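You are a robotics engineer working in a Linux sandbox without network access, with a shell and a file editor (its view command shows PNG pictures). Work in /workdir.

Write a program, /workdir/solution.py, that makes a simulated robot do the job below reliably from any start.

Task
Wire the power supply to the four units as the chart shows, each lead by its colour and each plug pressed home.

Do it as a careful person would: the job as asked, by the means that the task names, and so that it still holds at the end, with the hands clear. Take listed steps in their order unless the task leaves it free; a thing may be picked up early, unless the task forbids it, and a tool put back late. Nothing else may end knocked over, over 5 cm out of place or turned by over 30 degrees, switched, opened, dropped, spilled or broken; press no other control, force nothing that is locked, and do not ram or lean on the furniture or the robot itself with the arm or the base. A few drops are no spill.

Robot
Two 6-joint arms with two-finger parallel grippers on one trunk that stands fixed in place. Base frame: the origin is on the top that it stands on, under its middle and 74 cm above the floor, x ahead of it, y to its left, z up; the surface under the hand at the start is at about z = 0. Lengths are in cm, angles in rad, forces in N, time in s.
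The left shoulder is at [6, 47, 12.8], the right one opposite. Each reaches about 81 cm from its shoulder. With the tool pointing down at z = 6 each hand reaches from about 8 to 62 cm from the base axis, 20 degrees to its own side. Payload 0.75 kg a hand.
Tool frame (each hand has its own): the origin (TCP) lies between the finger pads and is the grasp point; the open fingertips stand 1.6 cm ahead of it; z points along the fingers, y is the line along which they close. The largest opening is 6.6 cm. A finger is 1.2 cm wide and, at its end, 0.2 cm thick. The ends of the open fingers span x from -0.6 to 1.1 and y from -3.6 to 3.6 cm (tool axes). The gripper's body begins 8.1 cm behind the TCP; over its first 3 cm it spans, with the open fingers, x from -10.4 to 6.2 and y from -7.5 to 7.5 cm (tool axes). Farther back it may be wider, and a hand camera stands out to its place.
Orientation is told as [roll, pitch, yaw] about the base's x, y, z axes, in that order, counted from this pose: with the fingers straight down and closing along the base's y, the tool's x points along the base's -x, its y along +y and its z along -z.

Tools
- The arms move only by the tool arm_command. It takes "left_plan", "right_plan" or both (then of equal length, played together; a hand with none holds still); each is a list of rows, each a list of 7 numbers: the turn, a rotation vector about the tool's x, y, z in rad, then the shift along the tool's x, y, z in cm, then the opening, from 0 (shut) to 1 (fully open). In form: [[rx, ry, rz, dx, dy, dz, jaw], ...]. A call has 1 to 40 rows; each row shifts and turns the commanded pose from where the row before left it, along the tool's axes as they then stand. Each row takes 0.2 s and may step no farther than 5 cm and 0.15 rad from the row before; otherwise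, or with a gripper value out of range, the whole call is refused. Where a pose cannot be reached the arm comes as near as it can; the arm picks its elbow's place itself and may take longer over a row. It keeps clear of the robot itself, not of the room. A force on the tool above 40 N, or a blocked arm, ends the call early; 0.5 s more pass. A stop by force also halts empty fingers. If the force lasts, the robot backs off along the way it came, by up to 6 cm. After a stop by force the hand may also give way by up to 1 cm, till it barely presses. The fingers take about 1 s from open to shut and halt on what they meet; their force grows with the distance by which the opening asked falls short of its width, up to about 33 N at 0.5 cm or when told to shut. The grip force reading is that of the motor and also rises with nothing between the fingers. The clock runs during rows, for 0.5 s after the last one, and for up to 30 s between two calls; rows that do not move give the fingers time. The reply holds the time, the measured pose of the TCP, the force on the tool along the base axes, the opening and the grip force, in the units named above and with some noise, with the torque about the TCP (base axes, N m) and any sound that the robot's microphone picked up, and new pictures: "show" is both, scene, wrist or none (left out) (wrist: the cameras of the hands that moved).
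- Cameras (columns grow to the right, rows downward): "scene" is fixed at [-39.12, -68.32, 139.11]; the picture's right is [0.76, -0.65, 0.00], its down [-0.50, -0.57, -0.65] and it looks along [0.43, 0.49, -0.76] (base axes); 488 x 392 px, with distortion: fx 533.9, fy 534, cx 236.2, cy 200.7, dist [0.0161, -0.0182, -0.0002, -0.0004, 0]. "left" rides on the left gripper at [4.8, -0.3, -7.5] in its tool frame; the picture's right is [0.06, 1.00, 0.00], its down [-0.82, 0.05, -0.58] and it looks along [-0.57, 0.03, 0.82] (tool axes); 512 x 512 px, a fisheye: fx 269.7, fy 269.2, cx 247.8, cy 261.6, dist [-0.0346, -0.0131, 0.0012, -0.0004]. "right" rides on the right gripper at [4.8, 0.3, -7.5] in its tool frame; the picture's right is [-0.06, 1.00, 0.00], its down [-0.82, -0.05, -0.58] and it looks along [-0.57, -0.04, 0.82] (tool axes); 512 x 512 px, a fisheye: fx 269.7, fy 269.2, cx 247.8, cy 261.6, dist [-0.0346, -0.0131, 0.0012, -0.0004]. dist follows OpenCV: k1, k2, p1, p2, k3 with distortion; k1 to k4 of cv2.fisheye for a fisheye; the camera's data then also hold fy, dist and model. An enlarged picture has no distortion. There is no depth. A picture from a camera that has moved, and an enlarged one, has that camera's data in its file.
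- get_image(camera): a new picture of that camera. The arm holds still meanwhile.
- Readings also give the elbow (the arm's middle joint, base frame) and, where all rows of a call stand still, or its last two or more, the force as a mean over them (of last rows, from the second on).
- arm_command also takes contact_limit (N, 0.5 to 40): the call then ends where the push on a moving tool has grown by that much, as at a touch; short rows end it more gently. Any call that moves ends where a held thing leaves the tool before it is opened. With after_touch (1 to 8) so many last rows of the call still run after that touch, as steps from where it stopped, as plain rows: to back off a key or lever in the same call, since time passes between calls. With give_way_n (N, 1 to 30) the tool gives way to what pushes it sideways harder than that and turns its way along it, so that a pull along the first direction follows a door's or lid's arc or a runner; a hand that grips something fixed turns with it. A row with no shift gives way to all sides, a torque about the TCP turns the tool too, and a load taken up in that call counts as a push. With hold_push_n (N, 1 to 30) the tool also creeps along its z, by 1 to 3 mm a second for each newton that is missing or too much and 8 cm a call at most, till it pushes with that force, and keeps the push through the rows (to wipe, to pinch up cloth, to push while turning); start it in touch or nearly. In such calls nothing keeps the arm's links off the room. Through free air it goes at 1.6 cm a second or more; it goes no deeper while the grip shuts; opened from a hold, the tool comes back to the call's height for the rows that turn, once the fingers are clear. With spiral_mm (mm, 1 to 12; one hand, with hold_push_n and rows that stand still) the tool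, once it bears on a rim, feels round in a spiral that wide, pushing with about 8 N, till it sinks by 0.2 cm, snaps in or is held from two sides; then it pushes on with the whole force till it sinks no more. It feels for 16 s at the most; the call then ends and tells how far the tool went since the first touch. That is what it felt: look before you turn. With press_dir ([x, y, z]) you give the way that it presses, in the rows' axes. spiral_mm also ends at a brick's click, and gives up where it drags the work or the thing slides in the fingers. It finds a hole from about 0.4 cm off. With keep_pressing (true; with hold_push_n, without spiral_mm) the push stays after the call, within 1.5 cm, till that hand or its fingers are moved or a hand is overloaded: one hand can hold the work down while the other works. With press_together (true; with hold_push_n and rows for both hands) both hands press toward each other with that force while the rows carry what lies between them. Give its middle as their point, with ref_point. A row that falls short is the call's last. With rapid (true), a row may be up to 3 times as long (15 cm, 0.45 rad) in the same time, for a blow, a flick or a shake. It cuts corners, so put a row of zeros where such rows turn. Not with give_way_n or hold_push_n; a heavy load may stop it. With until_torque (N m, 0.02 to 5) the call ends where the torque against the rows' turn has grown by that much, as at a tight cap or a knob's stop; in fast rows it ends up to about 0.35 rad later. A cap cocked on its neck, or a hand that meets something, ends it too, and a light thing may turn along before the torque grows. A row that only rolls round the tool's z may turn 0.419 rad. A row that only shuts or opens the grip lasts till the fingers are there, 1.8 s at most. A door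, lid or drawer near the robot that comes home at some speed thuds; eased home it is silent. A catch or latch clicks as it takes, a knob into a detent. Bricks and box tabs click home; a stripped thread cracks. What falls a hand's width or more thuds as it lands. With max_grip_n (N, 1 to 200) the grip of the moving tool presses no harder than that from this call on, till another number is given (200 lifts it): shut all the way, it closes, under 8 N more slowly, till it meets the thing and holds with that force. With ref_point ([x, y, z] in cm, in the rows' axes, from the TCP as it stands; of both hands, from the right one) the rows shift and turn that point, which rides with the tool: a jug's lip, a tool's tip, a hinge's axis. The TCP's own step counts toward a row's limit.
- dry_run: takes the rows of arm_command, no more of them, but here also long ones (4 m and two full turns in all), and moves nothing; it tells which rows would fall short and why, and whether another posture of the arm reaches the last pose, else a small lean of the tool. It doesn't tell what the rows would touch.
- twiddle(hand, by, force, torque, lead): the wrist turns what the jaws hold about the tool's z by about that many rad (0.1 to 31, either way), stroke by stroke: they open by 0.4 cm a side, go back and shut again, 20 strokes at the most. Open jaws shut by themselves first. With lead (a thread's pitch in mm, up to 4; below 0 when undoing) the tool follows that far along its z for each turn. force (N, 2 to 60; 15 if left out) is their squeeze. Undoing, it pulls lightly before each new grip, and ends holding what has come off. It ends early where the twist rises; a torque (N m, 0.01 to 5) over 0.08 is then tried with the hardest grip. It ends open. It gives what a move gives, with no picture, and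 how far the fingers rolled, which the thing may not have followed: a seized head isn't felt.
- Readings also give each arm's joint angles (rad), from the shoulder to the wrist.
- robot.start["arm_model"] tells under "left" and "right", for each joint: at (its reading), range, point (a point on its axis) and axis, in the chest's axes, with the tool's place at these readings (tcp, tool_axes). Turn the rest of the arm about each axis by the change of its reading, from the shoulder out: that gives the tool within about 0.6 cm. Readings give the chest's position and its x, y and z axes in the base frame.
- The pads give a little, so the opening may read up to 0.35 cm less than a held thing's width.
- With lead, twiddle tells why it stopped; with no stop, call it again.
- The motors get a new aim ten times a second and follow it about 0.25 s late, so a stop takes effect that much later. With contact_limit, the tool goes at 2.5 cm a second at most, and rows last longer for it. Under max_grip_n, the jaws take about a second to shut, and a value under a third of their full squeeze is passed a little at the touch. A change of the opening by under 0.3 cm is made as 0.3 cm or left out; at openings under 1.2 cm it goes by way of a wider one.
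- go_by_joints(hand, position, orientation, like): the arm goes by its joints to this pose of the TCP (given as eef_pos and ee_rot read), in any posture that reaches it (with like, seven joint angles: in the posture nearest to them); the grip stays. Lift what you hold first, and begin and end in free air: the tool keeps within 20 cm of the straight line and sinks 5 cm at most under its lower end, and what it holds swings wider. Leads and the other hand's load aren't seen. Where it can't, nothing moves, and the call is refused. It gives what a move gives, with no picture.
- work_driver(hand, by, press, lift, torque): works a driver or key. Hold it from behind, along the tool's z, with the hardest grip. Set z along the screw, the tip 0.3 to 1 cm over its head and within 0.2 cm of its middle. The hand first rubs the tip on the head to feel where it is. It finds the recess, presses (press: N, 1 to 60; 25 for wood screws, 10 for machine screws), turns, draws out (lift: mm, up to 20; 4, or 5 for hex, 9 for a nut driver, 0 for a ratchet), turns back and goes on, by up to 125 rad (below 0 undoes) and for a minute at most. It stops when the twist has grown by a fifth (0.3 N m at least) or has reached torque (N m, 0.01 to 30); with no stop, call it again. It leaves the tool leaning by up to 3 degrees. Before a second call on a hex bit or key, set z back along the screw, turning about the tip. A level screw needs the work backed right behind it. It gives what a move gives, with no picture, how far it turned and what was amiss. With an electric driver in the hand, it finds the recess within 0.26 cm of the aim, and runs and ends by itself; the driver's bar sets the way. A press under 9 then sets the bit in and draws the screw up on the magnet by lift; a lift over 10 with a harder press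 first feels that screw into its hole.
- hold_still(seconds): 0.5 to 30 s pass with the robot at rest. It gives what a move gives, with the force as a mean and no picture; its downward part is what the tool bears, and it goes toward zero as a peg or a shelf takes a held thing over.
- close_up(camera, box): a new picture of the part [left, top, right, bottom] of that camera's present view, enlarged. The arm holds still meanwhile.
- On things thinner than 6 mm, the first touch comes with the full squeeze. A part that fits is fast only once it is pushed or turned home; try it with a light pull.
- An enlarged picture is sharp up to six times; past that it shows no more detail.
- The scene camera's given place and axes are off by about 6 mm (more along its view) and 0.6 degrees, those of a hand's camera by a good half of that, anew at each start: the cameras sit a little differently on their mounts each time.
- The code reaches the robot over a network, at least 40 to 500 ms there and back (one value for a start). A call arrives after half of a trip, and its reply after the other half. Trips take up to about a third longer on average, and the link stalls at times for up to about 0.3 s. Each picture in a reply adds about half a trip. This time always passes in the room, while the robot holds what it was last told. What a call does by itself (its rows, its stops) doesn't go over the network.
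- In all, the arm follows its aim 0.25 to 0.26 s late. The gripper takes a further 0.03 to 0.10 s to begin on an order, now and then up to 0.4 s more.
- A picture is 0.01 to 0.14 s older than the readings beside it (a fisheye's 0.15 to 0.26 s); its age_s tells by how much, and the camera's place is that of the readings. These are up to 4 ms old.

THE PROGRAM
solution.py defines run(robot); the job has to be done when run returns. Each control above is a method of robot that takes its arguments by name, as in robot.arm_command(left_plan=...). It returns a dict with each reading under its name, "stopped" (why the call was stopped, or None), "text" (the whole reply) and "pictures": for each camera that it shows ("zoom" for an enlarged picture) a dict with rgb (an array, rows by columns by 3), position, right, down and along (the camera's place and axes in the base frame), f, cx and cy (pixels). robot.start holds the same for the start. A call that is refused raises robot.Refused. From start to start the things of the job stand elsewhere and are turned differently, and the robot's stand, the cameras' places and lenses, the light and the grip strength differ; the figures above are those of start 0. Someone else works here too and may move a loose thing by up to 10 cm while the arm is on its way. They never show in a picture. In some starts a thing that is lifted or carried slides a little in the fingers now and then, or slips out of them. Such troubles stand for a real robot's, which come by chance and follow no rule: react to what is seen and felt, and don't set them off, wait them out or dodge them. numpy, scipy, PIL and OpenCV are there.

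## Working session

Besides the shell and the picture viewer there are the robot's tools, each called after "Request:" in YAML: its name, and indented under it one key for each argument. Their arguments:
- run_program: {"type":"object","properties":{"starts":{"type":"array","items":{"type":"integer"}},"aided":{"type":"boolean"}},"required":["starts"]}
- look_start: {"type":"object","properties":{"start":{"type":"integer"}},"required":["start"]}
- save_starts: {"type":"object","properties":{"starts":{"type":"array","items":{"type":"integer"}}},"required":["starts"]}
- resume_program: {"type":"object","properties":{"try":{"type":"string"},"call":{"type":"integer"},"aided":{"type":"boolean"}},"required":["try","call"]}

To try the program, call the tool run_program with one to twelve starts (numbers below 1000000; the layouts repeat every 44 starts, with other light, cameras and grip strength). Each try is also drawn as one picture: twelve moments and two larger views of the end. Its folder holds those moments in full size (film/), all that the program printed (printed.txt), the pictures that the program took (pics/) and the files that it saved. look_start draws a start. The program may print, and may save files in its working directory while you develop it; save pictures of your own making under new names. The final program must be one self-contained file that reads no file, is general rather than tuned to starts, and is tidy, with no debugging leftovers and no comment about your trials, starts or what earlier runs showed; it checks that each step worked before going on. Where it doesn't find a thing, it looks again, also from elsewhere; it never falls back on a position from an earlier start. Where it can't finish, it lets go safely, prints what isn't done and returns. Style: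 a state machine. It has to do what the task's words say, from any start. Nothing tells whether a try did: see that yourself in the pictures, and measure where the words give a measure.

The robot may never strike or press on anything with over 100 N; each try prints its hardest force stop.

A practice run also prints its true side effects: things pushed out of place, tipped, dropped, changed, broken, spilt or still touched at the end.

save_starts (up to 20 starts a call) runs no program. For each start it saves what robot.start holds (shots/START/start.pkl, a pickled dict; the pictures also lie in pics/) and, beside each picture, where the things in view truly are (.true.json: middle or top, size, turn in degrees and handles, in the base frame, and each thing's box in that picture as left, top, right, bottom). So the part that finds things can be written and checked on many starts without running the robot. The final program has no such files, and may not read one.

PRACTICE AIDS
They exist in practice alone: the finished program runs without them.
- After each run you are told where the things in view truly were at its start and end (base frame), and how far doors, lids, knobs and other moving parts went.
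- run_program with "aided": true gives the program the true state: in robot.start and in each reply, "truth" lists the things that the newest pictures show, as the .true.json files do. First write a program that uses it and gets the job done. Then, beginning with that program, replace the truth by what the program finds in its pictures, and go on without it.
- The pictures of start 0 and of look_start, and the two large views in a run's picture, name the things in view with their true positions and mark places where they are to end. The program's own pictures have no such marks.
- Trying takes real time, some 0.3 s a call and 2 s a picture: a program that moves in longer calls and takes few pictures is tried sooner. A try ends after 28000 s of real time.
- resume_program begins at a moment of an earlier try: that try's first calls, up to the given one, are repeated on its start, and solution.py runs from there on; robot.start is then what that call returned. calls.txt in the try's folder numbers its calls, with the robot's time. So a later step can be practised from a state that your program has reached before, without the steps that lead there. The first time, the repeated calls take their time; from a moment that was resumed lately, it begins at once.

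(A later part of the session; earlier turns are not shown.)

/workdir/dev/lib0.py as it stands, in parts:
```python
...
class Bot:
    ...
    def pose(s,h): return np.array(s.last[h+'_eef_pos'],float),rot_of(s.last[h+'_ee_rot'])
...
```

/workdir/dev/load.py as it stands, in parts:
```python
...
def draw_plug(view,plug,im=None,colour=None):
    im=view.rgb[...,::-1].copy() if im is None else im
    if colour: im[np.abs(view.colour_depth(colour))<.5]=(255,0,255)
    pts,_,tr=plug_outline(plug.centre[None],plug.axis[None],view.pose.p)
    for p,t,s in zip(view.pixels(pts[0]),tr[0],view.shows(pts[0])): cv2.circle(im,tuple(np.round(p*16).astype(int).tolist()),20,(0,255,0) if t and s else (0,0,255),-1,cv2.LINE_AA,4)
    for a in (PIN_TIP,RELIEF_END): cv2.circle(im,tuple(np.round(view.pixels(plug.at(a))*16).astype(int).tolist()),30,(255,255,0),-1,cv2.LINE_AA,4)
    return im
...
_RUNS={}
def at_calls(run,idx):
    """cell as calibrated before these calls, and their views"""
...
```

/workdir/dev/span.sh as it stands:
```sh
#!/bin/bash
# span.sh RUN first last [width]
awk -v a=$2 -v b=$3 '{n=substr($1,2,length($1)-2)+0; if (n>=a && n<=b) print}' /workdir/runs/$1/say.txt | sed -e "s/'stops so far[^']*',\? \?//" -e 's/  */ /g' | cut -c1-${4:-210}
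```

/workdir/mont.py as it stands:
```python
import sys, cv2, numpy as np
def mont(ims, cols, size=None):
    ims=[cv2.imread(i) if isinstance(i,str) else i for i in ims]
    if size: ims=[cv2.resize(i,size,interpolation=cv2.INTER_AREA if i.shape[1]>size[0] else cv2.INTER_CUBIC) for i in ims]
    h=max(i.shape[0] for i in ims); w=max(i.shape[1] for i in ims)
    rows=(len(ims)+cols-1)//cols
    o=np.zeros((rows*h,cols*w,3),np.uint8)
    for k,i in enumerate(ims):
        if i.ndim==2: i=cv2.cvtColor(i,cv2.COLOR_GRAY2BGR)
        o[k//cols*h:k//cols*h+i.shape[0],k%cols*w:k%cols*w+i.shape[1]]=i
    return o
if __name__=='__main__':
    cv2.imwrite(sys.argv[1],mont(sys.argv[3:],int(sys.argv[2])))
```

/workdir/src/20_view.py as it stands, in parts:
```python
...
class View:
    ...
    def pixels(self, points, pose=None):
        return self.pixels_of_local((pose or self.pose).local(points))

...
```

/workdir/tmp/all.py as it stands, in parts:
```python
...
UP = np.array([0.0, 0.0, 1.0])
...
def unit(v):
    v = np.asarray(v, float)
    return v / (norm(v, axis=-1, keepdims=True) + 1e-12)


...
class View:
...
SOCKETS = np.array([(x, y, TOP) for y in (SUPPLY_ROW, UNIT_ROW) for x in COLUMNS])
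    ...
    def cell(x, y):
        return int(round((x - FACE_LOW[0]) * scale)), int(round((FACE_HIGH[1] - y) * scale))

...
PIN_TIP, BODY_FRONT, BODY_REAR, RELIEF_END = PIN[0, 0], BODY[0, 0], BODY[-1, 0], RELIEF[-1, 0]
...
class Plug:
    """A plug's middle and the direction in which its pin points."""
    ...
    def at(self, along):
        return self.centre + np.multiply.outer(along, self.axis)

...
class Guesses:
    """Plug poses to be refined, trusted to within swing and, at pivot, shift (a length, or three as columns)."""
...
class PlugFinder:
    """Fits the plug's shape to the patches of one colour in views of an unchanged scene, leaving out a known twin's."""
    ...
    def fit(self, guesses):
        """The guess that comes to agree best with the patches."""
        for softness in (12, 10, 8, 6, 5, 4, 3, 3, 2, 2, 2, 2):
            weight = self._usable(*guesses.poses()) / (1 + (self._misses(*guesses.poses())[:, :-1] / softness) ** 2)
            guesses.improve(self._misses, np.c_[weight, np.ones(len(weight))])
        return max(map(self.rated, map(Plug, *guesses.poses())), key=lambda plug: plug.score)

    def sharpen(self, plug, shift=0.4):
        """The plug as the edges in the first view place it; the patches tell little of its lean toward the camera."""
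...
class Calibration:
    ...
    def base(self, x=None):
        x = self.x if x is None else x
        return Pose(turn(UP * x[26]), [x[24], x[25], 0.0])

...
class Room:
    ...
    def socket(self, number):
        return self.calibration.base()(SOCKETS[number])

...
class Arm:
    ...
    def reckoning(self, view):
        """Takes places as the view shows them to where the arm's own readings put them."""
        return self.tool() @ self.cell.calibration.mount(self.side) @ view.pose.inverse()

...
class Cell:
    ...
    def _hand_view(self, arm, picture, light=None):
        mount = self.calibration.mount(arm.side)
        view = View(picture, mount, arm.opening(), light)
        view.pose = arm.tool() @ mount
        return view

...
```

Request:
run_program:
  starts: [133,135,136,137,138,141,144,145,146,147,153,154]
  aided: true

```text
start 133: the program ran to its end; ended at 881 s after 571 calls; force stops 1, the hardest at 40 N; side effects: none; picture: runs/060_start133/film.png
truly, at the start (base frame, cm): red lead middle [42.6, -5.3, 0.3]; red plug middle [33.7, -3.2, 0.7], turned 90.0 degrees; red plug middle [33.7, -7.4, 0.7], turned 90.0 degrees; blue lead middle [16.4, 31.6, 0.8]; blue plug middle [11.5, 31.3, 0.7], turned 63.0 degrees; blue plug middle [9.6, 27.6, 0.7], turned 63.0 degrees; yellow lead middle [29.1, 38.9, 0.3]; yellow plug middle [19.9, 39.0, 0.7], turned 103.0 degrees; yellow plug middle [20.9, 34.9, 0.7], turned 103.0 degrees; green lead middle [35.9, -22.0, 0.3]; green plug middle [28.5, -16.6, 0.7], turned 67.0 degrees; green plug middle [26.9, -20.4, 0.7], turned 67.0 degrees; machine base middle [31.2, 13.8, 2.3], turned -84.0 degrees; wiring chart middle [55.0, 17.6, 13.3], turned -76.0 degrees; new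 temperature probe middle [34.4, -31.6, 2.8], turned -84.0 degrees; probe holder middle [34.4, -31.6, 1.2], turned -84.0 degrees
truly, at the end (base frame, cm): red lead middle [33.0, 16.0, 10.3]; red plug middle [35.4, 24.2, 6.0], turned -33.0 degrees; red plug middle [27.4, 10.1, 6.0], turned -71.0 degrees; blue lead middle [33.5, 22.5, 9.7]; blue plug middle [36.0, 17.6, 6.0], turned 99.0 degrees; blue plug middle [26.0, 23.2, 6.0], turned 106.0 degrees; yellow lead middle [29.6, 9.1, 8.9]; yellow plug middle [28.1, 3.5, 6.0], turned -61.0 degrees; yellow plug middle [36.7, 11.0, 6.0], turned 11.0 degrees; green lead middle [32.2, 8.4, 7.7]; green plug middle [37.4, 4.5, 6.0], turned -150.0 degrees; green plug middle [26.7, 16.6, 6.0], turned 163.0 degrees; head cover middle [34.4, -51.9, 6.7], turned -84.0 degrees; new temperature probe middle [34.4, -31.6, 2.8], turned -84.0 degrees; probe holder middle [34.4, -31.6, 1.2], turned -84.0 degrees; machine base middle [31.2, 13.8, 2.3], turned -84.0 degrees
PICK: the blue plug is not where it was
PICK: the blue plug is not where it was
CARRY: the green plug cannot be seated as it is held
PRESS: the right arm was stopped

start 135: the program ran to its end; ended at 816 s after 543 calls; force stops 1, the hardest at 40 N; side effects: none; picture: runs/060_start135/film.png
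truly, at the start (base frame, cm): red lead middle [28.4, 6.7, 0.3]; red plug middle [19.4, 7.8, 0.7], turned 96.0 degrees; red plug middle [19.8, 3.6, 0.7], turned 96.0 degrees; blue lead middle [32.3, 46.7, 0.3]; blue plug middle [24.0, 43.0, 0.7], turned 127.0 degrees; blue plug middle [26.5, 39.7, 0.7], turned 127.0 degrees; yellow lead middle [24.5, 26.6, 0.3]; yellow plug middle [15.7, 24.1, 0.7], turned 119.0 degrees; yellow plug middle [17.8, 20.5, 0.7], turned 119.0 degrees; green lead middle [32.6, -8.4, 0.3]; green plug middle [23.6, -6.9, 0.7], turned 94.0 degrees; green plug middle [23.8, -11.1, 0.7], turned 94.0 degrees; machine base middle [37.1, 12.5, 2.3], turned -90.0 degrees; wiring chart middle [60.5, 19.7, 13.3], turned -87.0 degrees; new temperature probe middle [35.3, -33.0, 2.8], turned -90.0 degrees; probe holder middle [35.3, -33.0, 1.2], turned -90.0 degrees
truly, at the end (base frame, cm): red lead middle [35.3, 16.6, 12.9]; red plug middle [32.8, 9.3, 6.0], turned -69.0 degrees; red plug middle [42.3, 22.4, 6.0], turned -4.0 degrees; blue lead middle [40.6, 22.0, 7.9]; blue plug middle [33.0, 22.5, 6.0], turned -56.0 degrees; blue plug middle [42.3, 15.9, 6.0], turned 146.0 degrees; yellow lead middle [36.3, 4.9, 12.2]; yellow plug middle [32.8, 2.7, 6.0], turned -45.0 degrees; yellow plug middle [42.2, 9.2, 6.0], turned 40.0 degrees; green lead middle [38.1, 8.8, 10.2]; green plug middle [32.9, 15.9, 6.0], turned -100.0 degrees; green plug middle [42.2, 2.6, 6.0], turned -152.0 degrees; head cover middle [33.1, -53.2, 6.7], turned -90.0 degrees; new temperature probe middle [35.3, -33.0, 2.8], turned -90.0 degrees; probe holder middle [35.3, -33.0, 1.2], turned -90.0 degrees; steamer head leaflet middle [65.0, -53.7, 13.3], turned -90.0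 degrees
PRESS: the right arm was stopped
PICK: the green plug is not where it was

start 136: the program ran to its end; ended at 872 s after 642 calls; force stops 2, the hardest at 40 N; side effects: none; picture: runs/060_start136/film.png
truly, at the start (base frame, cm): red lead middle [42.4, -10.6, 0.3]; red plug middle [35.5, -7.6, 0.7], turned 74.0 degrees; red plug middle [34.3, -11.6, 0.7], turned 74.0 degrees; blue lead middle [43.1, 35.3, 0.3]; blue plug middle [36.7, 41.7, 0.7], turned 59.0 degrees; blue plug middle [34.5, 38.2, 0.7], turned 59.0 degrees; yellow lead middle [25.6, 28.7, 0.3]; yellow plug middle [17.0, 25.6, 0.7], turned 123.0 degrees; yellow plug middle [19.3, 22.1, 0.7], turned 123.0 degrees; green lead middle [35.0, -15.2, 0.3]; green plug middle [25.8, -13.2, 0.7], turned 106.0 degrees; green plug middle [27.0, -17.2, 0.7], turned 106.0 degrees; machine base middle [32.9, 11.1, 2.3], turned -92.0 degrees; wiring chart middle [56.0, 6.9, 13.3], turned -92.0 degrees; new temperature probe middle [29.6, -34.3, 2.8], turned -92.0 degrees; probe holder middle [29.6, -34.3, 1.2], turned -92.0 degrees
truly, at the end (base frame, cm): red lead middle [34.0, 14.8, 11.5]; red plug middle [38.5, 20.8, 6.0], turned 167.0 degrees; red plug middle [28.6, 8.0, 6.0], turned 119.0 degrees; blue lead middle [34.2, 19.6, 8.0]; blue plug middle [29.1, 21.2, 6.0], turned 91.0 degrees; blue plug middle [38.2, 14.2, 6.0], turned 12.0 degrees; yellow lead middle [33.9, 6.5, 7.9]; yellow plug middle [28.3, 1.4, 6.0], turned -25.0 degrees; yellow plug middle [38.0, 7.6, 6.0], turned -119.0 degrees; green lead middle [34.7, 8.7, 11.3]; green plug middle [28.8, 14.6, 6.0], turned 59.0 degrees; green plug middle [37.7, 1.0, 6.0], turned -171.0 degrees; head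 cover middle [26.8, -54.4, 6.7], turned -92.0 degrees; new temperature probe middle [29.6, -34.3, 2.8], turned -92.0 degrees; probe holder middle [29.6, -34.3, 1.2], turned -92.0 degrees; steamer head leaflet middle [58.6, -56.0, 13.3], turned -92.0 degrees
CARRY: the blue plug cannot be seated as it is held
PRESS: the right arm was stopped
PRESS: the left arm was stopped

start 137: the program ran to its end; ended at 1009 s after 626 calls; force stops 0; side effects: none; picture: runs/060_start137/film.png
truly, at the start (base frame, cm): red lead middle [25.1, -0.5, 0.3]; red plug middle [16.0, 0.1, 0.7], turned 100.0 degrees; red plug middle [16.7, -4.0, 0.7], turned 99.0 degrees; blue lead middle [32.4, 45.5, 0.3]; blue plug middle [23.3, 46.5, 0.7], turned 98.0 degrees; blue plug middle [23.9, 42.3, 0.7], turned 98.0 degrees; yellow lead middle [37.6, 33.2, 0.3]; yellow plug middle [28.8, 35.5, 0.7], turned 89.0 degrees; yellow plug middle [28.7, 31.3, 0.7], turned 89.0 degrees; green lead middle [38.9, -16.1, 0.3]; green plug middle [29.8, -15.2, 0.7], turned 98.0 degrees; green plug middle [30.3, -19.4, 0.7], turned 98.0 degrees; machine base middle [33.9, 13.6, 2.3], turned -89.0 degrees; wiring chart middle [57.4, 7.6, 13.3], turned -89.0 degrees; new temperature probe middle [33.0, -31.9, 2.8], turned -89.0 degrees; probe holder middle [33.0, -31.9, 1.2], turned -89.0 degrees
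truly, at the end (base frame, cm): red lead middle [31.3, 17.8, 7.2]; red plug middle [29.9, 9.9, 6.0], turned -143.0 degrees; red plug middle [39.1, 23.2, 6.0], turned 23.0 degrees; blue lead middle [34.9, 20.3, 9.5]; blue plug middle [39.2, 16.6, 6.0], turned 60.0 degrees; blue plug middle [29.7, 23.1, 6.0], turned 101.0 degrees; yellow lead middle [31.2, 9.3, 9.5]; yellow plug middle [30.0, 3.2, 6.0], turned -63.0 degrees; yellow plug middle [39.3, 10.1, 6.0], turned 1.0 degrees; green lead middle [35.3, 11.2, 13.5]; green plug middle [29.7, 16.5, 6.0], turned 94.0 degrees; green plug middle [39.5, 3.4, 6.0], turned -158.0 degrees; head cover middle [31.2, -52.1, 6.7], turned -89.0 degrees; new temperature probe middle [33.0, -31.9, 2.8], turned -89.0 degrees; probe holder middle [33.0, -31.9, 1.2], turned -89.0 degrees; steamer head leaflet middle [63.1, -52.0, 13.3], turned -89.0 degrees
PICK: the blue plug is not where it was
PICK: the blue plug keeps moving away
PICK: the blue plug keeps moving away
CARRY: the blue plug cannot be seated as it is held

start 138: the program ran to its end; ended at 893 s after 621 calls; force stops 1, the hardest at 40 N; side effects: none; picture: runs/060_start138/film.png
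truly, at the start (base frame, cm): red lead middle [44.5, 1.3, 0.3]; red plug middle [35.9, 0.7, 0.7], turned 115.0 degrees; red plug middle [37.6, -3.1, 0.7], turned 115.0 degrees; blue lead middle [42.0, 45.3, 0.5]; blue plug middle [32.8, 44.7, 0.7], turned 105.0 degrees; blue plug middle [34.1, 40.7, 0.6], turned 109.0 degrees; yellow lead middle [33.7, 44.4, 0.3]; yellow plug middle [24.6, 43.4, 0.7], turned 110.0 degrees; yellow plug middle [26.1, 39.4, 0.7], turned 110.0 degrees; green lead middle [26.6, -8.2, 0.3]; green plug middle [20.0, -1.8, 0.7], turned 59.0 degrees; green plug middle [17.9, -5.4, 0.7], turned 59.0 degrees; head cover middle [33.8, -45.7, 6.7], turned -86.0 degrees; new temperature probe middle [34.6, -25.4, 2.8], turned -86.0 degrees; steamer head leaflet middle [65.7, -44.0, 13.3], turned -86.0 degrees; probe holder middle [34.6, -25.4, 1.2], turned -86.0 degrees
truly, at the end (base frame, cm): red lead middle [36.5, 20.5, 10.0]; red plug middle [37.8, 30.2, 6.0], turned -55.0 degrees; red plug middle [29.2, 16.6, 6.0], turned 125.0 degrees; blue lead middle [36.1, 27.6, 8.7]; blue plug middle [38.1, 23.7, 6.0], turned -47.0 degrees; blue plug middle [28.4, 29.7, 6.0], turned 93.0 degrees; yellow lead middle [30.8, 15.2, 7.3]; yellow plug middle [29.6, 9.9, 6.0], turned -72.0 degrees; yellow plug middle [38.6, 17.1, 6.0], turned 2.0 degrees; green lead middle [34.7, 13.3, 8.1]; green plug middle [39.0, 10.5, 6.0], turned 156.0 degrees; green plug middle [28.8, 23.1, 6.0], turned -55.0 degrees; head cover middle [33.8, -45.7, 6.7], turned -86.0 degrees; new temperature probe middle [34.6, -25.4, 2.8], turned -86.0 degrees; probe holder middle [34.6, -25.4, 1.2], turned -86.0 degrees; machine base middle [33.2, 20.1, 2.3], turned -86.0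 degrees
PICK: the green plug is not where it was
PRESS: the left arm was stopped

start 141: the program ran to its end; ended at 851 s after 538 calls; force stops 0; side effects: none; picture: runs/060_start141/film.png
truly, at the start (base frame, cm): red lead middle [44.3, -6.6, 0.3]; red plug middle [37.9, -3.4, 0.7], turned 81.0 degrees; red plug middle [37.2, -7.5, 0.7], turned 81.0 degrees; blue lead middle [37.0, 47.6, 0.3]; blue plug middle [28.0, 49.1, 0.7], turned 94.0 degrees; blue plug middle [28.3, 44.9, 0.7], turned 94.0 degrees; yellow lead middle [40.4, 37.9, 0.3]; yellow plug middle [31.5, 39.9, 0.7], turned 90.0 degrees; yellow plug middle [31.5, 35.7, 0.7], turned 90.0 degrees; green lead middle [23.7, -8.0, 0.3]; green plug middle [14.8, -10.2, 0.7], turned 117.0 degrees; green plug middle [16.7, -13.9, 0.7], turned 117.0 degrees; machine base middle [36.5, 14.2, 2.3], turned -94.0 degrees; wiring chart middle [60.3, 10.3, 13.3], turned -102.0 degrees; new temperature probe middle [32.0, -31.1, 2.8], turned -94.0 degrees; probe holder middle [32.0, -31.1, 1.2], turned -94.0 degrees
truly, at the end (base frame, cm): red lead middle [39.4, 16.4, 10.3]; red plug middle [42.3, 23.7, 6.0], turned -71.0 degrees; red plug middle [32.1, 11.2, 6.0], turned -73.0 degrees; blue lead middle [40.7, 23.2, 8.7]; blue plug middle [33.0, 24.4, 6.0], turned 98.0 degrees; blue plug middle [41.9, 17.2, 6.0], turned 17.0 degrees; yellow lead middle [35.2, 8.0, 7.4]; yellow plug middle [31.7, 4.6, 6.0], turned -64.0 degrees; yellow plug middle [41.5, 10.6, 6.0], turned 1.0 degrees; green lead middle [34.9, 9.1, 8.6]; green plug middle [41.0, 4.0, 6.0], turned 154.0 degrees; green plug middle [32.5, 17.8, 6.0], turned -37.0 degrees; head cover middle [28.7, -51.2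, 6.7], turned -94.0 degrees; new temperature probe middle [32.0, -31.1, 2.8], turned -94.0 degrees; probe holder middle [32.0, -31.1, 1.2], turned -94.0 degrees; steamer head leaflet middle [60.5, -53.5, 13.3], turned -94.0 degrees
PICK: the blue plug is not where it was
PICK: the green plug keeps moving away
PICK: the green plug is not where it was
PICK: the green plug keeps moving away

start 144: the program ran to its end; ended at 911 s after 550 calls; force stops 0; side effects: none; picture: runs/060_start144/film.png
truly, at the start (base frame, cm): red lead middle [22.5, -4.3, 0.3]; red plug middle [14.5, 0.2, 0.7], turned 74.0 degrees; red plug middle [13.3, -3.9, 0.7], turned 74.0 degrees; blue lead middle [44.1, 44.2, 0.3]; blue plug middle [35.7, 47.8, 0.7], turned 80.0 degrees; blue plug middle [35.0, 43.7, 0.7], turned 80.0 degrees; yellow lead middle [31.4, 37.8, 0.3]; yellow plug middle [22.3, 37.9, 0.7], turned 103.0 degrees; yellow plug middle [23.2, 33.9, 0.7], turned 103.0 degrees; green lead middle [39.4, -16.0, 0.3]; green plug middle [32.8, -14.4, 0.7], turned 78.0 degrees; green plug middle [31.9, -18.5, 0.7], turned 78.0 degrees; machine base middle [30.0, 14.6, 2.3], turned -90.0 degrees; wiring chart middle [52.6, 4.1, 13.3], turned -92.0 degrees; new temperature probe middle [28.3, -30.9, 2.8], turned -90.0 degrees; probe holder middle [28.3, -30.9, 1.2], turned -90.0 degrees
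truly, at the end (base frame, cm): red lead middle [30.1, 18.2, 13.3]; red plug middle [35.2, 24.5, 6.0], turned 137.0 degrees; red plug middle [25.8, 11.4, 6.0], turned -56.0 degrees; blue lead middle [32.1, 18.2, 11.0]; blue plug middle [35.2, 17.9, 6.0], turned -45.0 degrees; blue plug middle [25.8, 24.5, 6.0], turned 91.0 degrees; yellow lead middle [31.4, 11.4, 7.8]; yellow plug middle [35.2, 11.3, 6.0], turned -97.0 degrees; yellow plug middle [25.8, 4.8, 6.0], turned -73.0 degrees; green lead middle [30.1, 10.9, 8.3]; green plug middle [25.8, 17.9, 6.0], turned 98.0 degrees; green plug middle [35.1, 4.7, 6.0], turned 12.0 degrees; head cover middle [26.2, -51.1, 6.7], turned -90.0 degrees; new temperature probe middle [28.3, -30.9, 2.8], turned -90.0 degrees; probe holder middle [28.3, -30.9, 1.2], turned -90.0 degrees; steamer head leaflet middle [58.1, -51.6, 13.3], turned -90.0 degrees
PICK: the green plug is not where it was
CARRY: the left arm was stopped
PICK: the green plug is not where it was
INSERT: the red plug has turned too far in the fingers

start 145: the program ran to its end; ended at 926 s after 496 calls; force stops 0; side effects: none; picture: runs/060_start145/film.png
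truly, at the start (base frame, cm): red lead middle [41.5, -7.6, 0.3]; red plug middle [32.6, -9.6, 0.7], turned 116.0 degrees; red plug middle [34.4, -13.4, 0.7], turned 116.0 degrees; blue lead middle [51.9, 36.5, 0.3]; blue plug middle [42.8, 36.2, 0.7], turned 106.0 degrees; blue plug middle [43.9, 32.1, 0.7], turned 106.0 degrees; yellow lead middle [37.9, 25.7, 0.3]; yellow plug middle [32.3, 33.0, 0.7], turned 51.0 degrees; yellow plug middle [29.7, 29.7, 0.7], turned 51.0 degrees; green lead middle [38.5, -26.4, 0.3]; green plug middle [30.8, -21.4, 0.7], turned 70.0 degrees; green plug middle [29.3, -25.3, 0.7], turned 70.0 degrees; machine base middle [38.7, 7.4, 2.3], turned -96.0 degrees; wiring chart middle [62.5, -1.1, 13.3], turned -100.0 degrees; new temperature probe middle [32.4, -37.6, 2.8], turned -96.0 degrees; probe holder middle [32.4, -37.6, 1.2], turned -96.0 degrees
truly, at the end (base frame, cm): red lead middle [39.8, 10.7, 7.7]; red plug middle [44.9, 16.7, 6.0], turned -37.0 degrees; red plug middle [34.3, 4.4, 6.0], turned -153.0 degrees; blue lead middle [43.0, 15.9, 11.2]; blue plug middle [35.6, 17.6, 6.0], turned -43.0 degrees; blue plug middle [44.3, 10.1, 6.0], turned 131.0 degrees; yellow lead middle [36.0, 4.1, 9.2]; yellow plug middle [33.7, -2.1, 6.0], turned -171.0 degrees; yellow plug middle [43.6, 3.6, 6.0], turned 6.0 degrees; green lead middle [38.6, 2.0, 9.4]; green plug middle [43.0, -3.0, 6.0], turned -159.0 degrees; green plug middle [34.9, 11.0, 6.0], turned 166.0 degrees; head cover middle [28.3, -57.5, 6.7], turned -96.0 degrees; new temperature probe middle [32.4, -37.6, 2.8], turned -96.0 degrees; probe holder middle [32.4, -37.6, 1.2], turned -96.0 degrees; steamer head leaflet middle [59.9, -61.2, 13.3], turned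 -96.0 degrees
PICK: the yellow plug is not where it was

start 146: the program ran to its end; ended at 990 s after 650 calls; force stops 1, the hardest at 40 N; side effects: none; picture: runs/060_start146/film.png
truly, at the start (base frame, cm): red lead middle [27.4, -6.2, 0.3]; red plug middle [18.3, -4.8, 0.7], turned 94.0 degrees; red plug middle [18.7, -9.0, 0.7], turned 94.0 degrees; blue lead middle [48.5, 40.0, 0.3]; blue plug middle [40.3, 44.0, 0.7], turned 78.0 degrees; blue plug middle [39.4, 39.9, 0.7], turned 78.0 degrees; yellow lead middle [24.5, 15.2, 0.3]; yellow plug middle [17.6, 21.3, 0.7], turned 62.0 degrees; yellow plug middle [15.7, 17.6, 0.7], turned 62.0 degrees; green lead middle [20.6, -12.1, 0.3]; green plug middle [11.7, -9.2, 0.7], turned 90.0 degrees; green plug middle [11.8, -13.3, 0.7], turned 90.0 degrees; machine base middle [33.8, 9.7, 2.3], turned -96.0 degrees; wiring chart middle [60.5, -0.1, 13.3], turned -94.0 degrees; new temperature probe middle [27.8, -35.4, 2.8], turned -96.0 degrees; probe holder middle [27.8, -35.4, 1.2], turned -96.0 degrees
truly, at the end (base frame, cm): red lead middle [32.3, 11.7, 10.3]; red plug middle [29.3, 6.9, 6.0], turned -81.0 degrees; red plug middle [39.9, 19.2, 6.0], turned -43.0 degrees; blue lead middle [35.3, 16.4, 6.7]; blue plug middle [30.5, 20.1, 6.0], turned 90.0 degrees; blue plug middle [39.2, 12.6, 6.0], turned 90.0 degrees; yellow lead middle [30.4, 5.0, 7.3]; yellow plug middle [28.6, 0.4, 6.0], turned -56.0 degrees; yellow plug middle [38.6, 6.0, 6.0], turned -13.0 degrees; green lead middle [35.0, 9.9, 9.9]; green plug middle [29.9, 13.5, 6.0], turned 51.0 degrees; green plug middle [37.9, -0.5, 6.0], turned -147.0 degrees; head cover middle [23.8, -55.3, 6.7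], turned -96.0 degrees; new temperature probe middle [27.8, -35.4, 2.8], turned -96.0 degrees; probe holder middle [27.8, -35.4, 1.2], turned -96.0 degrees; steamer head leaflet middle [55.5, -58.8, 13.3], turned -96.0 degrees
PICK: the blue plug is not where it was
CARRY: the red plug cannot be seated as it is held
PRESS: the left arm was stopped

start 147: the program ran to its end; ended at 2030 s after 1699 calls; force stops 5, the hardest at 40 N; side effects: none; picture: runs/060_start147/film.png
truly, at the start (base frame, cm): red lead middle [37.4, -15.4, 0.3]; red plug middle [31.6, -8.4, 0.7], turned 53.0 degrees; red plug middle [29.0, -11.8, 0.7], turned 53.0 degrees; blue lead middle [46.5, 44.8, 0.3]; blue plug middle [37.4, 43.8, 0.7], turned 110.0 degrees; blue plug middle [38.8, 39.9, 0.7], turned 110.0 degrees; yellow lead middle [41.3, 29.2, 0.3]; yellow plug middle [32.9, 32.7, 0.7], turned 81.0 degrees; yellow plug middle [32.2, 28.6, 0.7], turned 81.0 degrees; green lead middle [27.4, -15.7, 0.3]; green plug middle [18.6, -12.8, 0.7], turned 90.0 degrees; green plug middle [18.6, -16.9, 0.7], turned 90.0 degrees; machine base middle [34.9, 10.4, 2.3], turned -95.0 degrees; wiring chart middle [59.6, 0.1, 13.3], turned -95.0 degrees; new temperature probe middle [29.7, -34.8, 2.8], turned -95.0 degrees; probe holder middle [29.7, -34.8, 1.2], turned -95.0 degrees
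truly, at the end (base frame, cm): red lead middle [32.7, 16.5, 10.1]; red plug middle [40.6, 20.2, 6.0], turned -33.0 degrees; red plug middle [29.3, 8.7, 6.0], turned -140.0 degrees; blue lead middle [38.5, 19.5, 7.4]; blue plug middle [31.4, 21.7, 6.0], turned 97.0 degrees; blue plug middle [39.6, 13.7, 6.0], turned -12.0 degrees; yellow lead middle [30.7, 7.8, 7.7]; yellow plug middle [28.2, 2.1, 6.0], turned -49.0 degrees; yellow plug middle [38.5, 7.2, 6.0], turned 17.0 degrees; green lead middle [35.8, 8.6, 8.8]; green plug middle [30.3, 15.2, 6.0], turned -169.0 degrees; green plug middle [37.5, 0.7, 6.0], turned 106.0 degrees; head cover middle [26.1, -54.8, 6.7], turned -95.0 degrees; new temperature probe middle [29.7, -34.8, 2.8], turned -95.0 degrees; probe holder middle [29.7, -34.8, 1.2], turned -95.0 degrees; steamer head leaflet middle [57.8, -57.7, 13.3], turned -95.0 degrees
INSERT: the yellow plug has turned too far in the fingers
PRESS: the right arm was stopped
FREE_CORD: the left arm was stopped
REGRIP: the fingers missed the plug in socket PUMP
PRESS: the left arm was stopped
PRESS: the left arm was stopped
INSERT: the green plug has turned too far in the fingers
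PICK: the green plug lies too close to something
PICK: the green plug lies too close to something
PICK: the green plug lies too close to something
PRESS: the left arm was stopped
PRESS: the left arm was stopped
Not done: socket C has no plug that is seen to be home.
Not done: socket PUMP has no plug that is seen to be home.
Not done: socket HEATER has no plug that is seen to be home.

start 153: the program ran to its end; ended at 835 s after 611 calls; force stops 0; side effects: none; picture: runs/060_start153/film.png
truly, at the start (base frame, cm): red lead middle [32.2, -7.3, 0.5]; red plug middle [23.4, -4.8, 0.6], turned 87.0 degrees; red plug middle [23.2, -9.2, 0.7], turned 90.0 degrees; blue lead middle [34.2, 43.4, 0.3]; blue plug middle [26.6, 48.6, 0.7], turned 69.0 degrees; blue plug middle [25.1, 44.7, 0.7], turned 69.0 degrees; yellow lead middle [39.2, 33.4, 0.3]; yellow plug middle [30.2, 34.8, 0.7], turned 95.0 degrees; yellow plug middle [30.5, 30.6, 0.7], turned 95.0 degrees; green lead middle [23.8, -10.2, 0.3]; green plug middle [14.7, -10.3, 0.7], turned 105.0 degrees; green plug middle [15.7, -14.4, 0.7], turned 104.0 degrees; machine base middle [32.2, 12.7, 2.3], turned -89.0 degrees; wiring chart middle [57.9, 16.2, 13.3], turned -88.0 degrees; new temperature probe middle [31.4, -32.8, 2.8], turned -89.0 degrees; probe holder middle [31.4, -32.8, 1.2], turned -89.0 degrees
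truly, at the end (base frame, cm): red lead middle [35.4, 13.6, 10.5]; red plug middle [37.2, 22.6, 6.0], turned -55.0 degrees; red plug middle [28.0, 9.4, 6.0], turned 113.0 degrees; blue lead middle [34.6, 22.3, 8.1]; blue plug middle [27.8, 22.5, 6.0], turned 105.0 degrees; blue plug middle [37.3, 16.1, 6.0], turned 16.0 degrees; yellow lead middle [30.3, 7.5, 7.6]; yellow plug middle [28.1, 2.7, 6.0], turned -68.0 degrees; yellow plug middle [37.4, 9.5, 6.0], turned 0.0 degrees; green lead middle [31.6, 8.2, 8.0]; green plug middle [27.9, 15.9, 6.0], turned -52.0 degrees; green plug middle [37.5, 2.9, 6.0], turned -135.0 degrees; head cover middle [29.7, -53.0, 6.7], turned -89.0 degrees; new temperature probe middle [31.4, -32.8, 2.8], turned -89.0 degrees; probe holder middle [31.4, -32.8, 1.2], turned -89.0 degrees; steamer head leaflet middle [61.5, -52.9, 13.3], turned -89.0 degrees
CARRY: the red plug cannot be seated as it is held

start 154: the program ran to its end; ended at 636 s after 429 calls; force stops 1, the hardest at 40 N; side effects: none; picture: runs/060_start154/film.png
truly, at the start (base frame, cm): red lead middle [20.7, -8.4, 0.3]; red plug middle [12.0, -5.6, 0.7], turned 85.0 degrees; red plug middle [11.7, -9.8, 0.7], turned 85.0 degrees; blue lead middle [16.4, 27.0, 0.3]; blue plug middle [7.5, 29.1, 0.7], turned 91.0 degrees; blue plug middle [7.5, 24.9, 0.7], turned 91.0 degrees; yellow lead middle [41.1, 30.9, 0.3]; yellow plug middle [32.6, 34.2, 0.7], turned 82.0 degrees; yellow plug middle [32.0, 30.1, 0.7], turned 82.0 degrees; green lead middle [34.6, -14.2, 0.3]; green plug middle [25.5, -14.8, 0.7], turned 107.0 degrees; green plug middle [26.7, -18.8, 0.7], turned 107.0 degrees; machine base middle [29.0, 11.0,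 2.3], turned -87.0 degrees; wiring chart middle [54.3, 11.1, 13.3], turned -96.0 degrees; new temperature probe middle [29.6, -34.5, 2.8], turned -87.0 degrees; probe holder middle [29.6, -34.5, 1.2], turned -87.0 degrees
truly, at the end (base frame, cm): red lead middle [28.4, 14.1, 11.2]; red plug middle [33.8, 21.1, 6.0], turned -83.0 degrees; red plug middle [25.0, 7.5, 6.0], turned 122.0 degrees; blue lead middle [28.0, 14.0, 11.1]; blue plug middle [34.1, 14.5, 6.0], turned -63.0 degrees; blue plug middle [24.4, 20.7, 6.0], turned 104.0 degrees; yellow lead middle [29.0, 5.9, 12.5]; yellow plug middle [34.4, 7.9, 6.0], turned -119.0 degrees; yellow plug middle [25.3, 0.9, 6.0], turned -69.0 degrees; green lead middle [31.9, 9.9, 11.0]; green plug middle [34.7, 1.4, 6.0], turned -155.0 degrees; green plug middle [24.7, 14.1, 6.0], turned 113.0 degrees; head cover middle [28.5, -54.8, 6.7], turned -87.0 degrees; new temperature probe middle [29.6, -34.5, 2.8], turned -87.0 degrees; probe holder middle [29.6, -34.5, 1.2], turned -87.0 degrees; steamer head leaflet middle [60.4, -53.7, 13.3], turned -87.0 degrees
PICK: the yellow plug keeps moving away
PRESS: the right arm was stopped
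```

```bash
cd /workdir && dev/span.sh 060_start147 0 700 260 | grep -E "== (inspect|regrip|free_cord|insert|release)|seated|HEARD|cal |SETBACK|snag" | sed -e 's/ t=.*//' -e 's/ ax\[[^]]*\]//' -e 's/ y[-0-9]* t/ t/g' | cut -c1-140 | head -64
```

```text
[16] cal [ 0.31 1.78 -2.47 -1.61 -0.37 -1.49] [ 0.02 -0.11 -0.06] [ 0.77 0.66 -0.71 -4.52 -0.47 4.27] [-0.33 -0.1 0.22] [35.74 10.07 -1.67] 
[70] == insert yellow
[115] HEARD snap
[117] == release yellow
[142] == insert yellow
[185] == insert yellow
[187] !! SETBACK insert the yellow plug has turned too far in the fingers []
[219] == insert yellow
[267] HEARD snap
[269] == release yellow
[297] == insert blue
[310] HEARD snap
[316] == release blue
[341] == insert blue
[352] HEARD snap
[358] == release blue
[391] == insert green
[406] HEARD snap
[410] == release green
[414] snag [ 0. 0. 12.] [32.58 10.01 9.1 ] [-2.7 -6.8 3. ]
[416] == inspect green
[422] seated C None dist 20 TRUE [29.9, 1.0, 6.0] t1 [39.8, 6.8, 6.0] t3
[425] seated C [40.46 6.73 6.53] s0.97 gap 0.59 dist 20 TRUE [29.9, 1.0, 6.0] t1 [39.8, 6.8, 6.0] t3
[425] == free_cord yellow
[429] == regrip yellow
[432] seated C [40.35 6.73 6.43] s0.97 gap 0.49 dist 19 TRUE [29.9, 1.0, 6.0] t1 [39.8, 6.8, 6.0] t3
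[435] seated C [40.36 6.71 5.99] s0.96 gap 0.04 dist 16 TRUE [29.9, 1.0, 6.0] t1 [39.8, 6.8, 6.0] t3
[440] seated C [40.38 6.71 6.09] s0.97 gap 0.15 dist 12 TRUE [29.9, 1.0, 6.0] t1 [39.8, 6.8, 6.0] t3
[457] == release yellow
[461] == inspect yellow
[464] seated C [40.36 6.73 6.45] s0.97 gap 0.51 dist 20 TRUE [29.9, 1.0, 6.0] t1 [39.8, 6.8, 6.0] t0
[464] == regrip yellow
[467] seated C [40.29 6.75 6.52] s0.97 gap 0.57 dist 20 TRUE [29.9, 1.0, 6.0] t1 [39.8, 6.8, 6.0] t0
[470] seated C [40.3 6.74 6.01] s0.97 gap 0.07 dist 16 TRUE [29.9, 1.0, 6.0] t1 [39.8, 6.8, 6.0] t0
[475] seated C [40.32 6.7 5.88] s0.96 gap -0.06 dist 13 TRUE [29.9, 1.0, 6.0] t1 [39.8, 6.8, 6.0] t0
[490] == release yellow
[494] == inspect yellow
[499] seated C None dist 20 TRUE [29.9, 1.0, 6.0] t1 [39.8, 6.8, 6.0] t0
[502] seated C [40.57 6.9 6.53] s0.97 gap 0.59 dist 20 TRUE [29.9, 1.0, 6.0] t1 [39.8, 6.8, 6.0] t0
[502] == free_cord yellow
[517] !! SETBACK free_cord the left arm was stopped ['stopped in row 1 (left hand): the force on the tool passed its limit at 40 N (the read
[521] == inspect yellow
[525] seated C [40.41 6.68 6.49] s0.97 gap 0.56 dist 19 TRUE [29.9, 1.0, 6.0] t1 [39.8, 6.7, 6.0] t3
[525] == regrip yellow
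[528] seated C [40.3 6.74 6.58] s0.97 gap 0.64 dist 20 TRUE [29.9, 1.0, 6.0] t1 [39.8, 6.7, 6.0] t3
[531] seated C [40.3 6.72 6.05] s0.96 gap 0.11 dist 16 TRUE [29.9, 1.0, 6.0] t1 [39.8, 6.7, 6.0] t3
[536] seated C [40.33 6.68 5.97] s0.97 gap 0.02 dist 13 TRUE [29.9, 1.0, 6.0] t1 [39.8, 6.7, 6.0] t3
[552] == release yellow
[556] == inspect yellow
[559] seated C [40.3 6.74 6.34] s0.97 gap 0.40 dist 20 TRUE [29.9, 1.0, 6.0] t1 [39.8, 6.8, 6.0] t0
[559] == inspect yellow
[562] seated B [40.83 13.35 5.99] s0.97 gap 0.05 dist 19 TRUE [31.4, 20.7, 6.0] t0 [40.3, 13.4, 6.0] t1
[562] == inspect blue
[565] seated PUMP [32.28 20.92 6.82] s0.60 gap 0.92 dist 20 TRUE [31.4, 20.7, 6.0] t0 [40.3, 13.4, 6.0] t1
[565] == free_cord blue
[585] == regrip blue
[588] seated PUMP [32.11 20.8 6.56] s0.97 gap 0.62 dist 20 TRUE [31.4, 20.7, 6.0] t1 [40.3, 13.4, 6.0] t1
[591] seated PUMP [32.08 20.8 5.91] s0.97 gap -0.03 dist 16 TRUE [31.4, 20.7, 6.0] t1 [40.3, 13.4, 6.0] t1
[596] seated PUMP [32.05 20.77 5.93] s0.95 gap -0.01 dist 13 TRUE [31.4, 20.7, 6.0] t1 [40.3, 13.4, 6.0] t1
[611] == release blue
[614] == inspect blue
[616] seated PUMP [32.05 20.82 5.96] s0.84 gap 0.01 dist 16 TRUE [31.5, 20.7, 6.0] t1 [40.3, 13.4, 6.0] t1
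[619] seated PUMP [32.05 20.79 6.6 ] s0.69 gap 0.65 dist 20 TRUE [31.5, 20.7, 6.0] t1 [40.3, 13.4, 6.0] t1
[619] == free_cord blue
```

```bash
cd /workdir && cat > /tmp/s.py <<'EOF'
exec(open('/workdir/dev/load.py').read())
ims=[]
for run,i,n,c in (('060_start147',464,2,'yellow'),('060_start147',470,2,'yellow'),('060_start147',588,4,'blue'),('059_start83',649,6,'red')):
    cell,(v,),_=at_calls(run,[i-1]); _,kw,r=_RUNS[run][0][1][i-1]; arm=cell.arms[kw['camera']]
    p=r['pictures']['zoom']; z=cell._hand_view(arm,dict(p,rgb=cv2.imdecode(p['rgb'],1)),v.light); z.pose=v.pose
    home=cell.room.home(n); f=PlugFinder([z],c,cell.calibration.base())
    a=f.fit(Guesses([home, Plug(home.at(-0.4), -UP)], np.diag([0.08, 0.08, 0.5]), 0.15, PIN_TIP)); b=f.sharpen(a)
    print(i,kw,{k:p[k] for k in p if k!='rgb'},p['rgb'].shape,z.size,'marks',v.marks,'fit',a.centre-home.centre,a.score,'sharp',b.centre-home.centre,'sight',unit(home.centre-v.pose.p),'resid',arm.reckoning(v)(home.centre)-home.centre)
    im=draw_plug(z,b,colour=c)
    for q in z.pixels(cell.room.socket(n)[None]): cv2.circle(im,tuple(q.astype(int).tolist()),5,(255,255,255),2)
    ims.append(cv2.resize(im,(380,380),interpolation=cv2.INTER_AREA))
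    im=v.rgb[...,::-1].copy()
    for q in v.pixels(cell.calibration.base()(SOCKETS)): cv2.circle(im,tuple(q.astype(int).tolist()),3,(0,0,255),1)
    ims.append(cv2.resize(im,(380,380),interpolation=cv2.INTER_AREA))
cv2.imwrite('/workdir/tmp/m.png',np.vstack([np.hstack(ims[0::2]),np.hstack(ims[1::2])]))
EOF
python3 /tmp/s.py | sed -e "s/'position.*'f'/'f'/"
```

```text
464 {'camera': 'left', 'box': [202, 145, 286, 229]} {'f': 1462.9, 'cx': 278.7, 'cy': 690.1, 'age_s': 0.233} (276268,) [512 512] marks 13 fit [ 0.03 -0.01  0.5 ] 0.971355070980736 sharp [ 0.03 -0.08  0.47] sight [ 0.01 -0.68 -0.73] resid [-0.01  0.04 -0.33]
470 {'camera': 'left', 'box': [196, 118, 298, 219]} {'f': 1140.0, 'cx': 259.5, 'cy': 694.0, 'age_s': 0.238} (278722,) [512 512] marks 12 fit [0.07 0.12 0.18] 0.9689087474381428 sharp [0.03 0.03 0.16] sight [-0.32 -0.59 -0.74] resid [-0.06 -0.04  0.02]
588 {'camera': 'left', 'box': [206, 108, 290, 192]} {'f': 1296.2, 'cx': 254.5, 'cy': 855.3, 'age_s': 0.231} (279918,) [512 512] marks 12 fit [-0.02  0.11  0.7 ] 0.9700976183398428 sharp [ 0.04 -0.03  0.58] sight [ 0.23 -0.57 -0.79] resid [-0.03  0.06 -0.37]
649 {'camera': 'left', 'box': [199, 142, 283, 226]} {'f': 1448.2, 'cx': 296.4, 'cy': 704.5, 'age_s': 0.251} (317290,) [512 512] marks 17 fit [-0.04  0.06  0.58] 0.9689291853423365 sharp [ 0.09 -0.02  0.49] sight [ 0.59 -0.34 -0.74] resid [-0.04  0.07 -0.35]
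```

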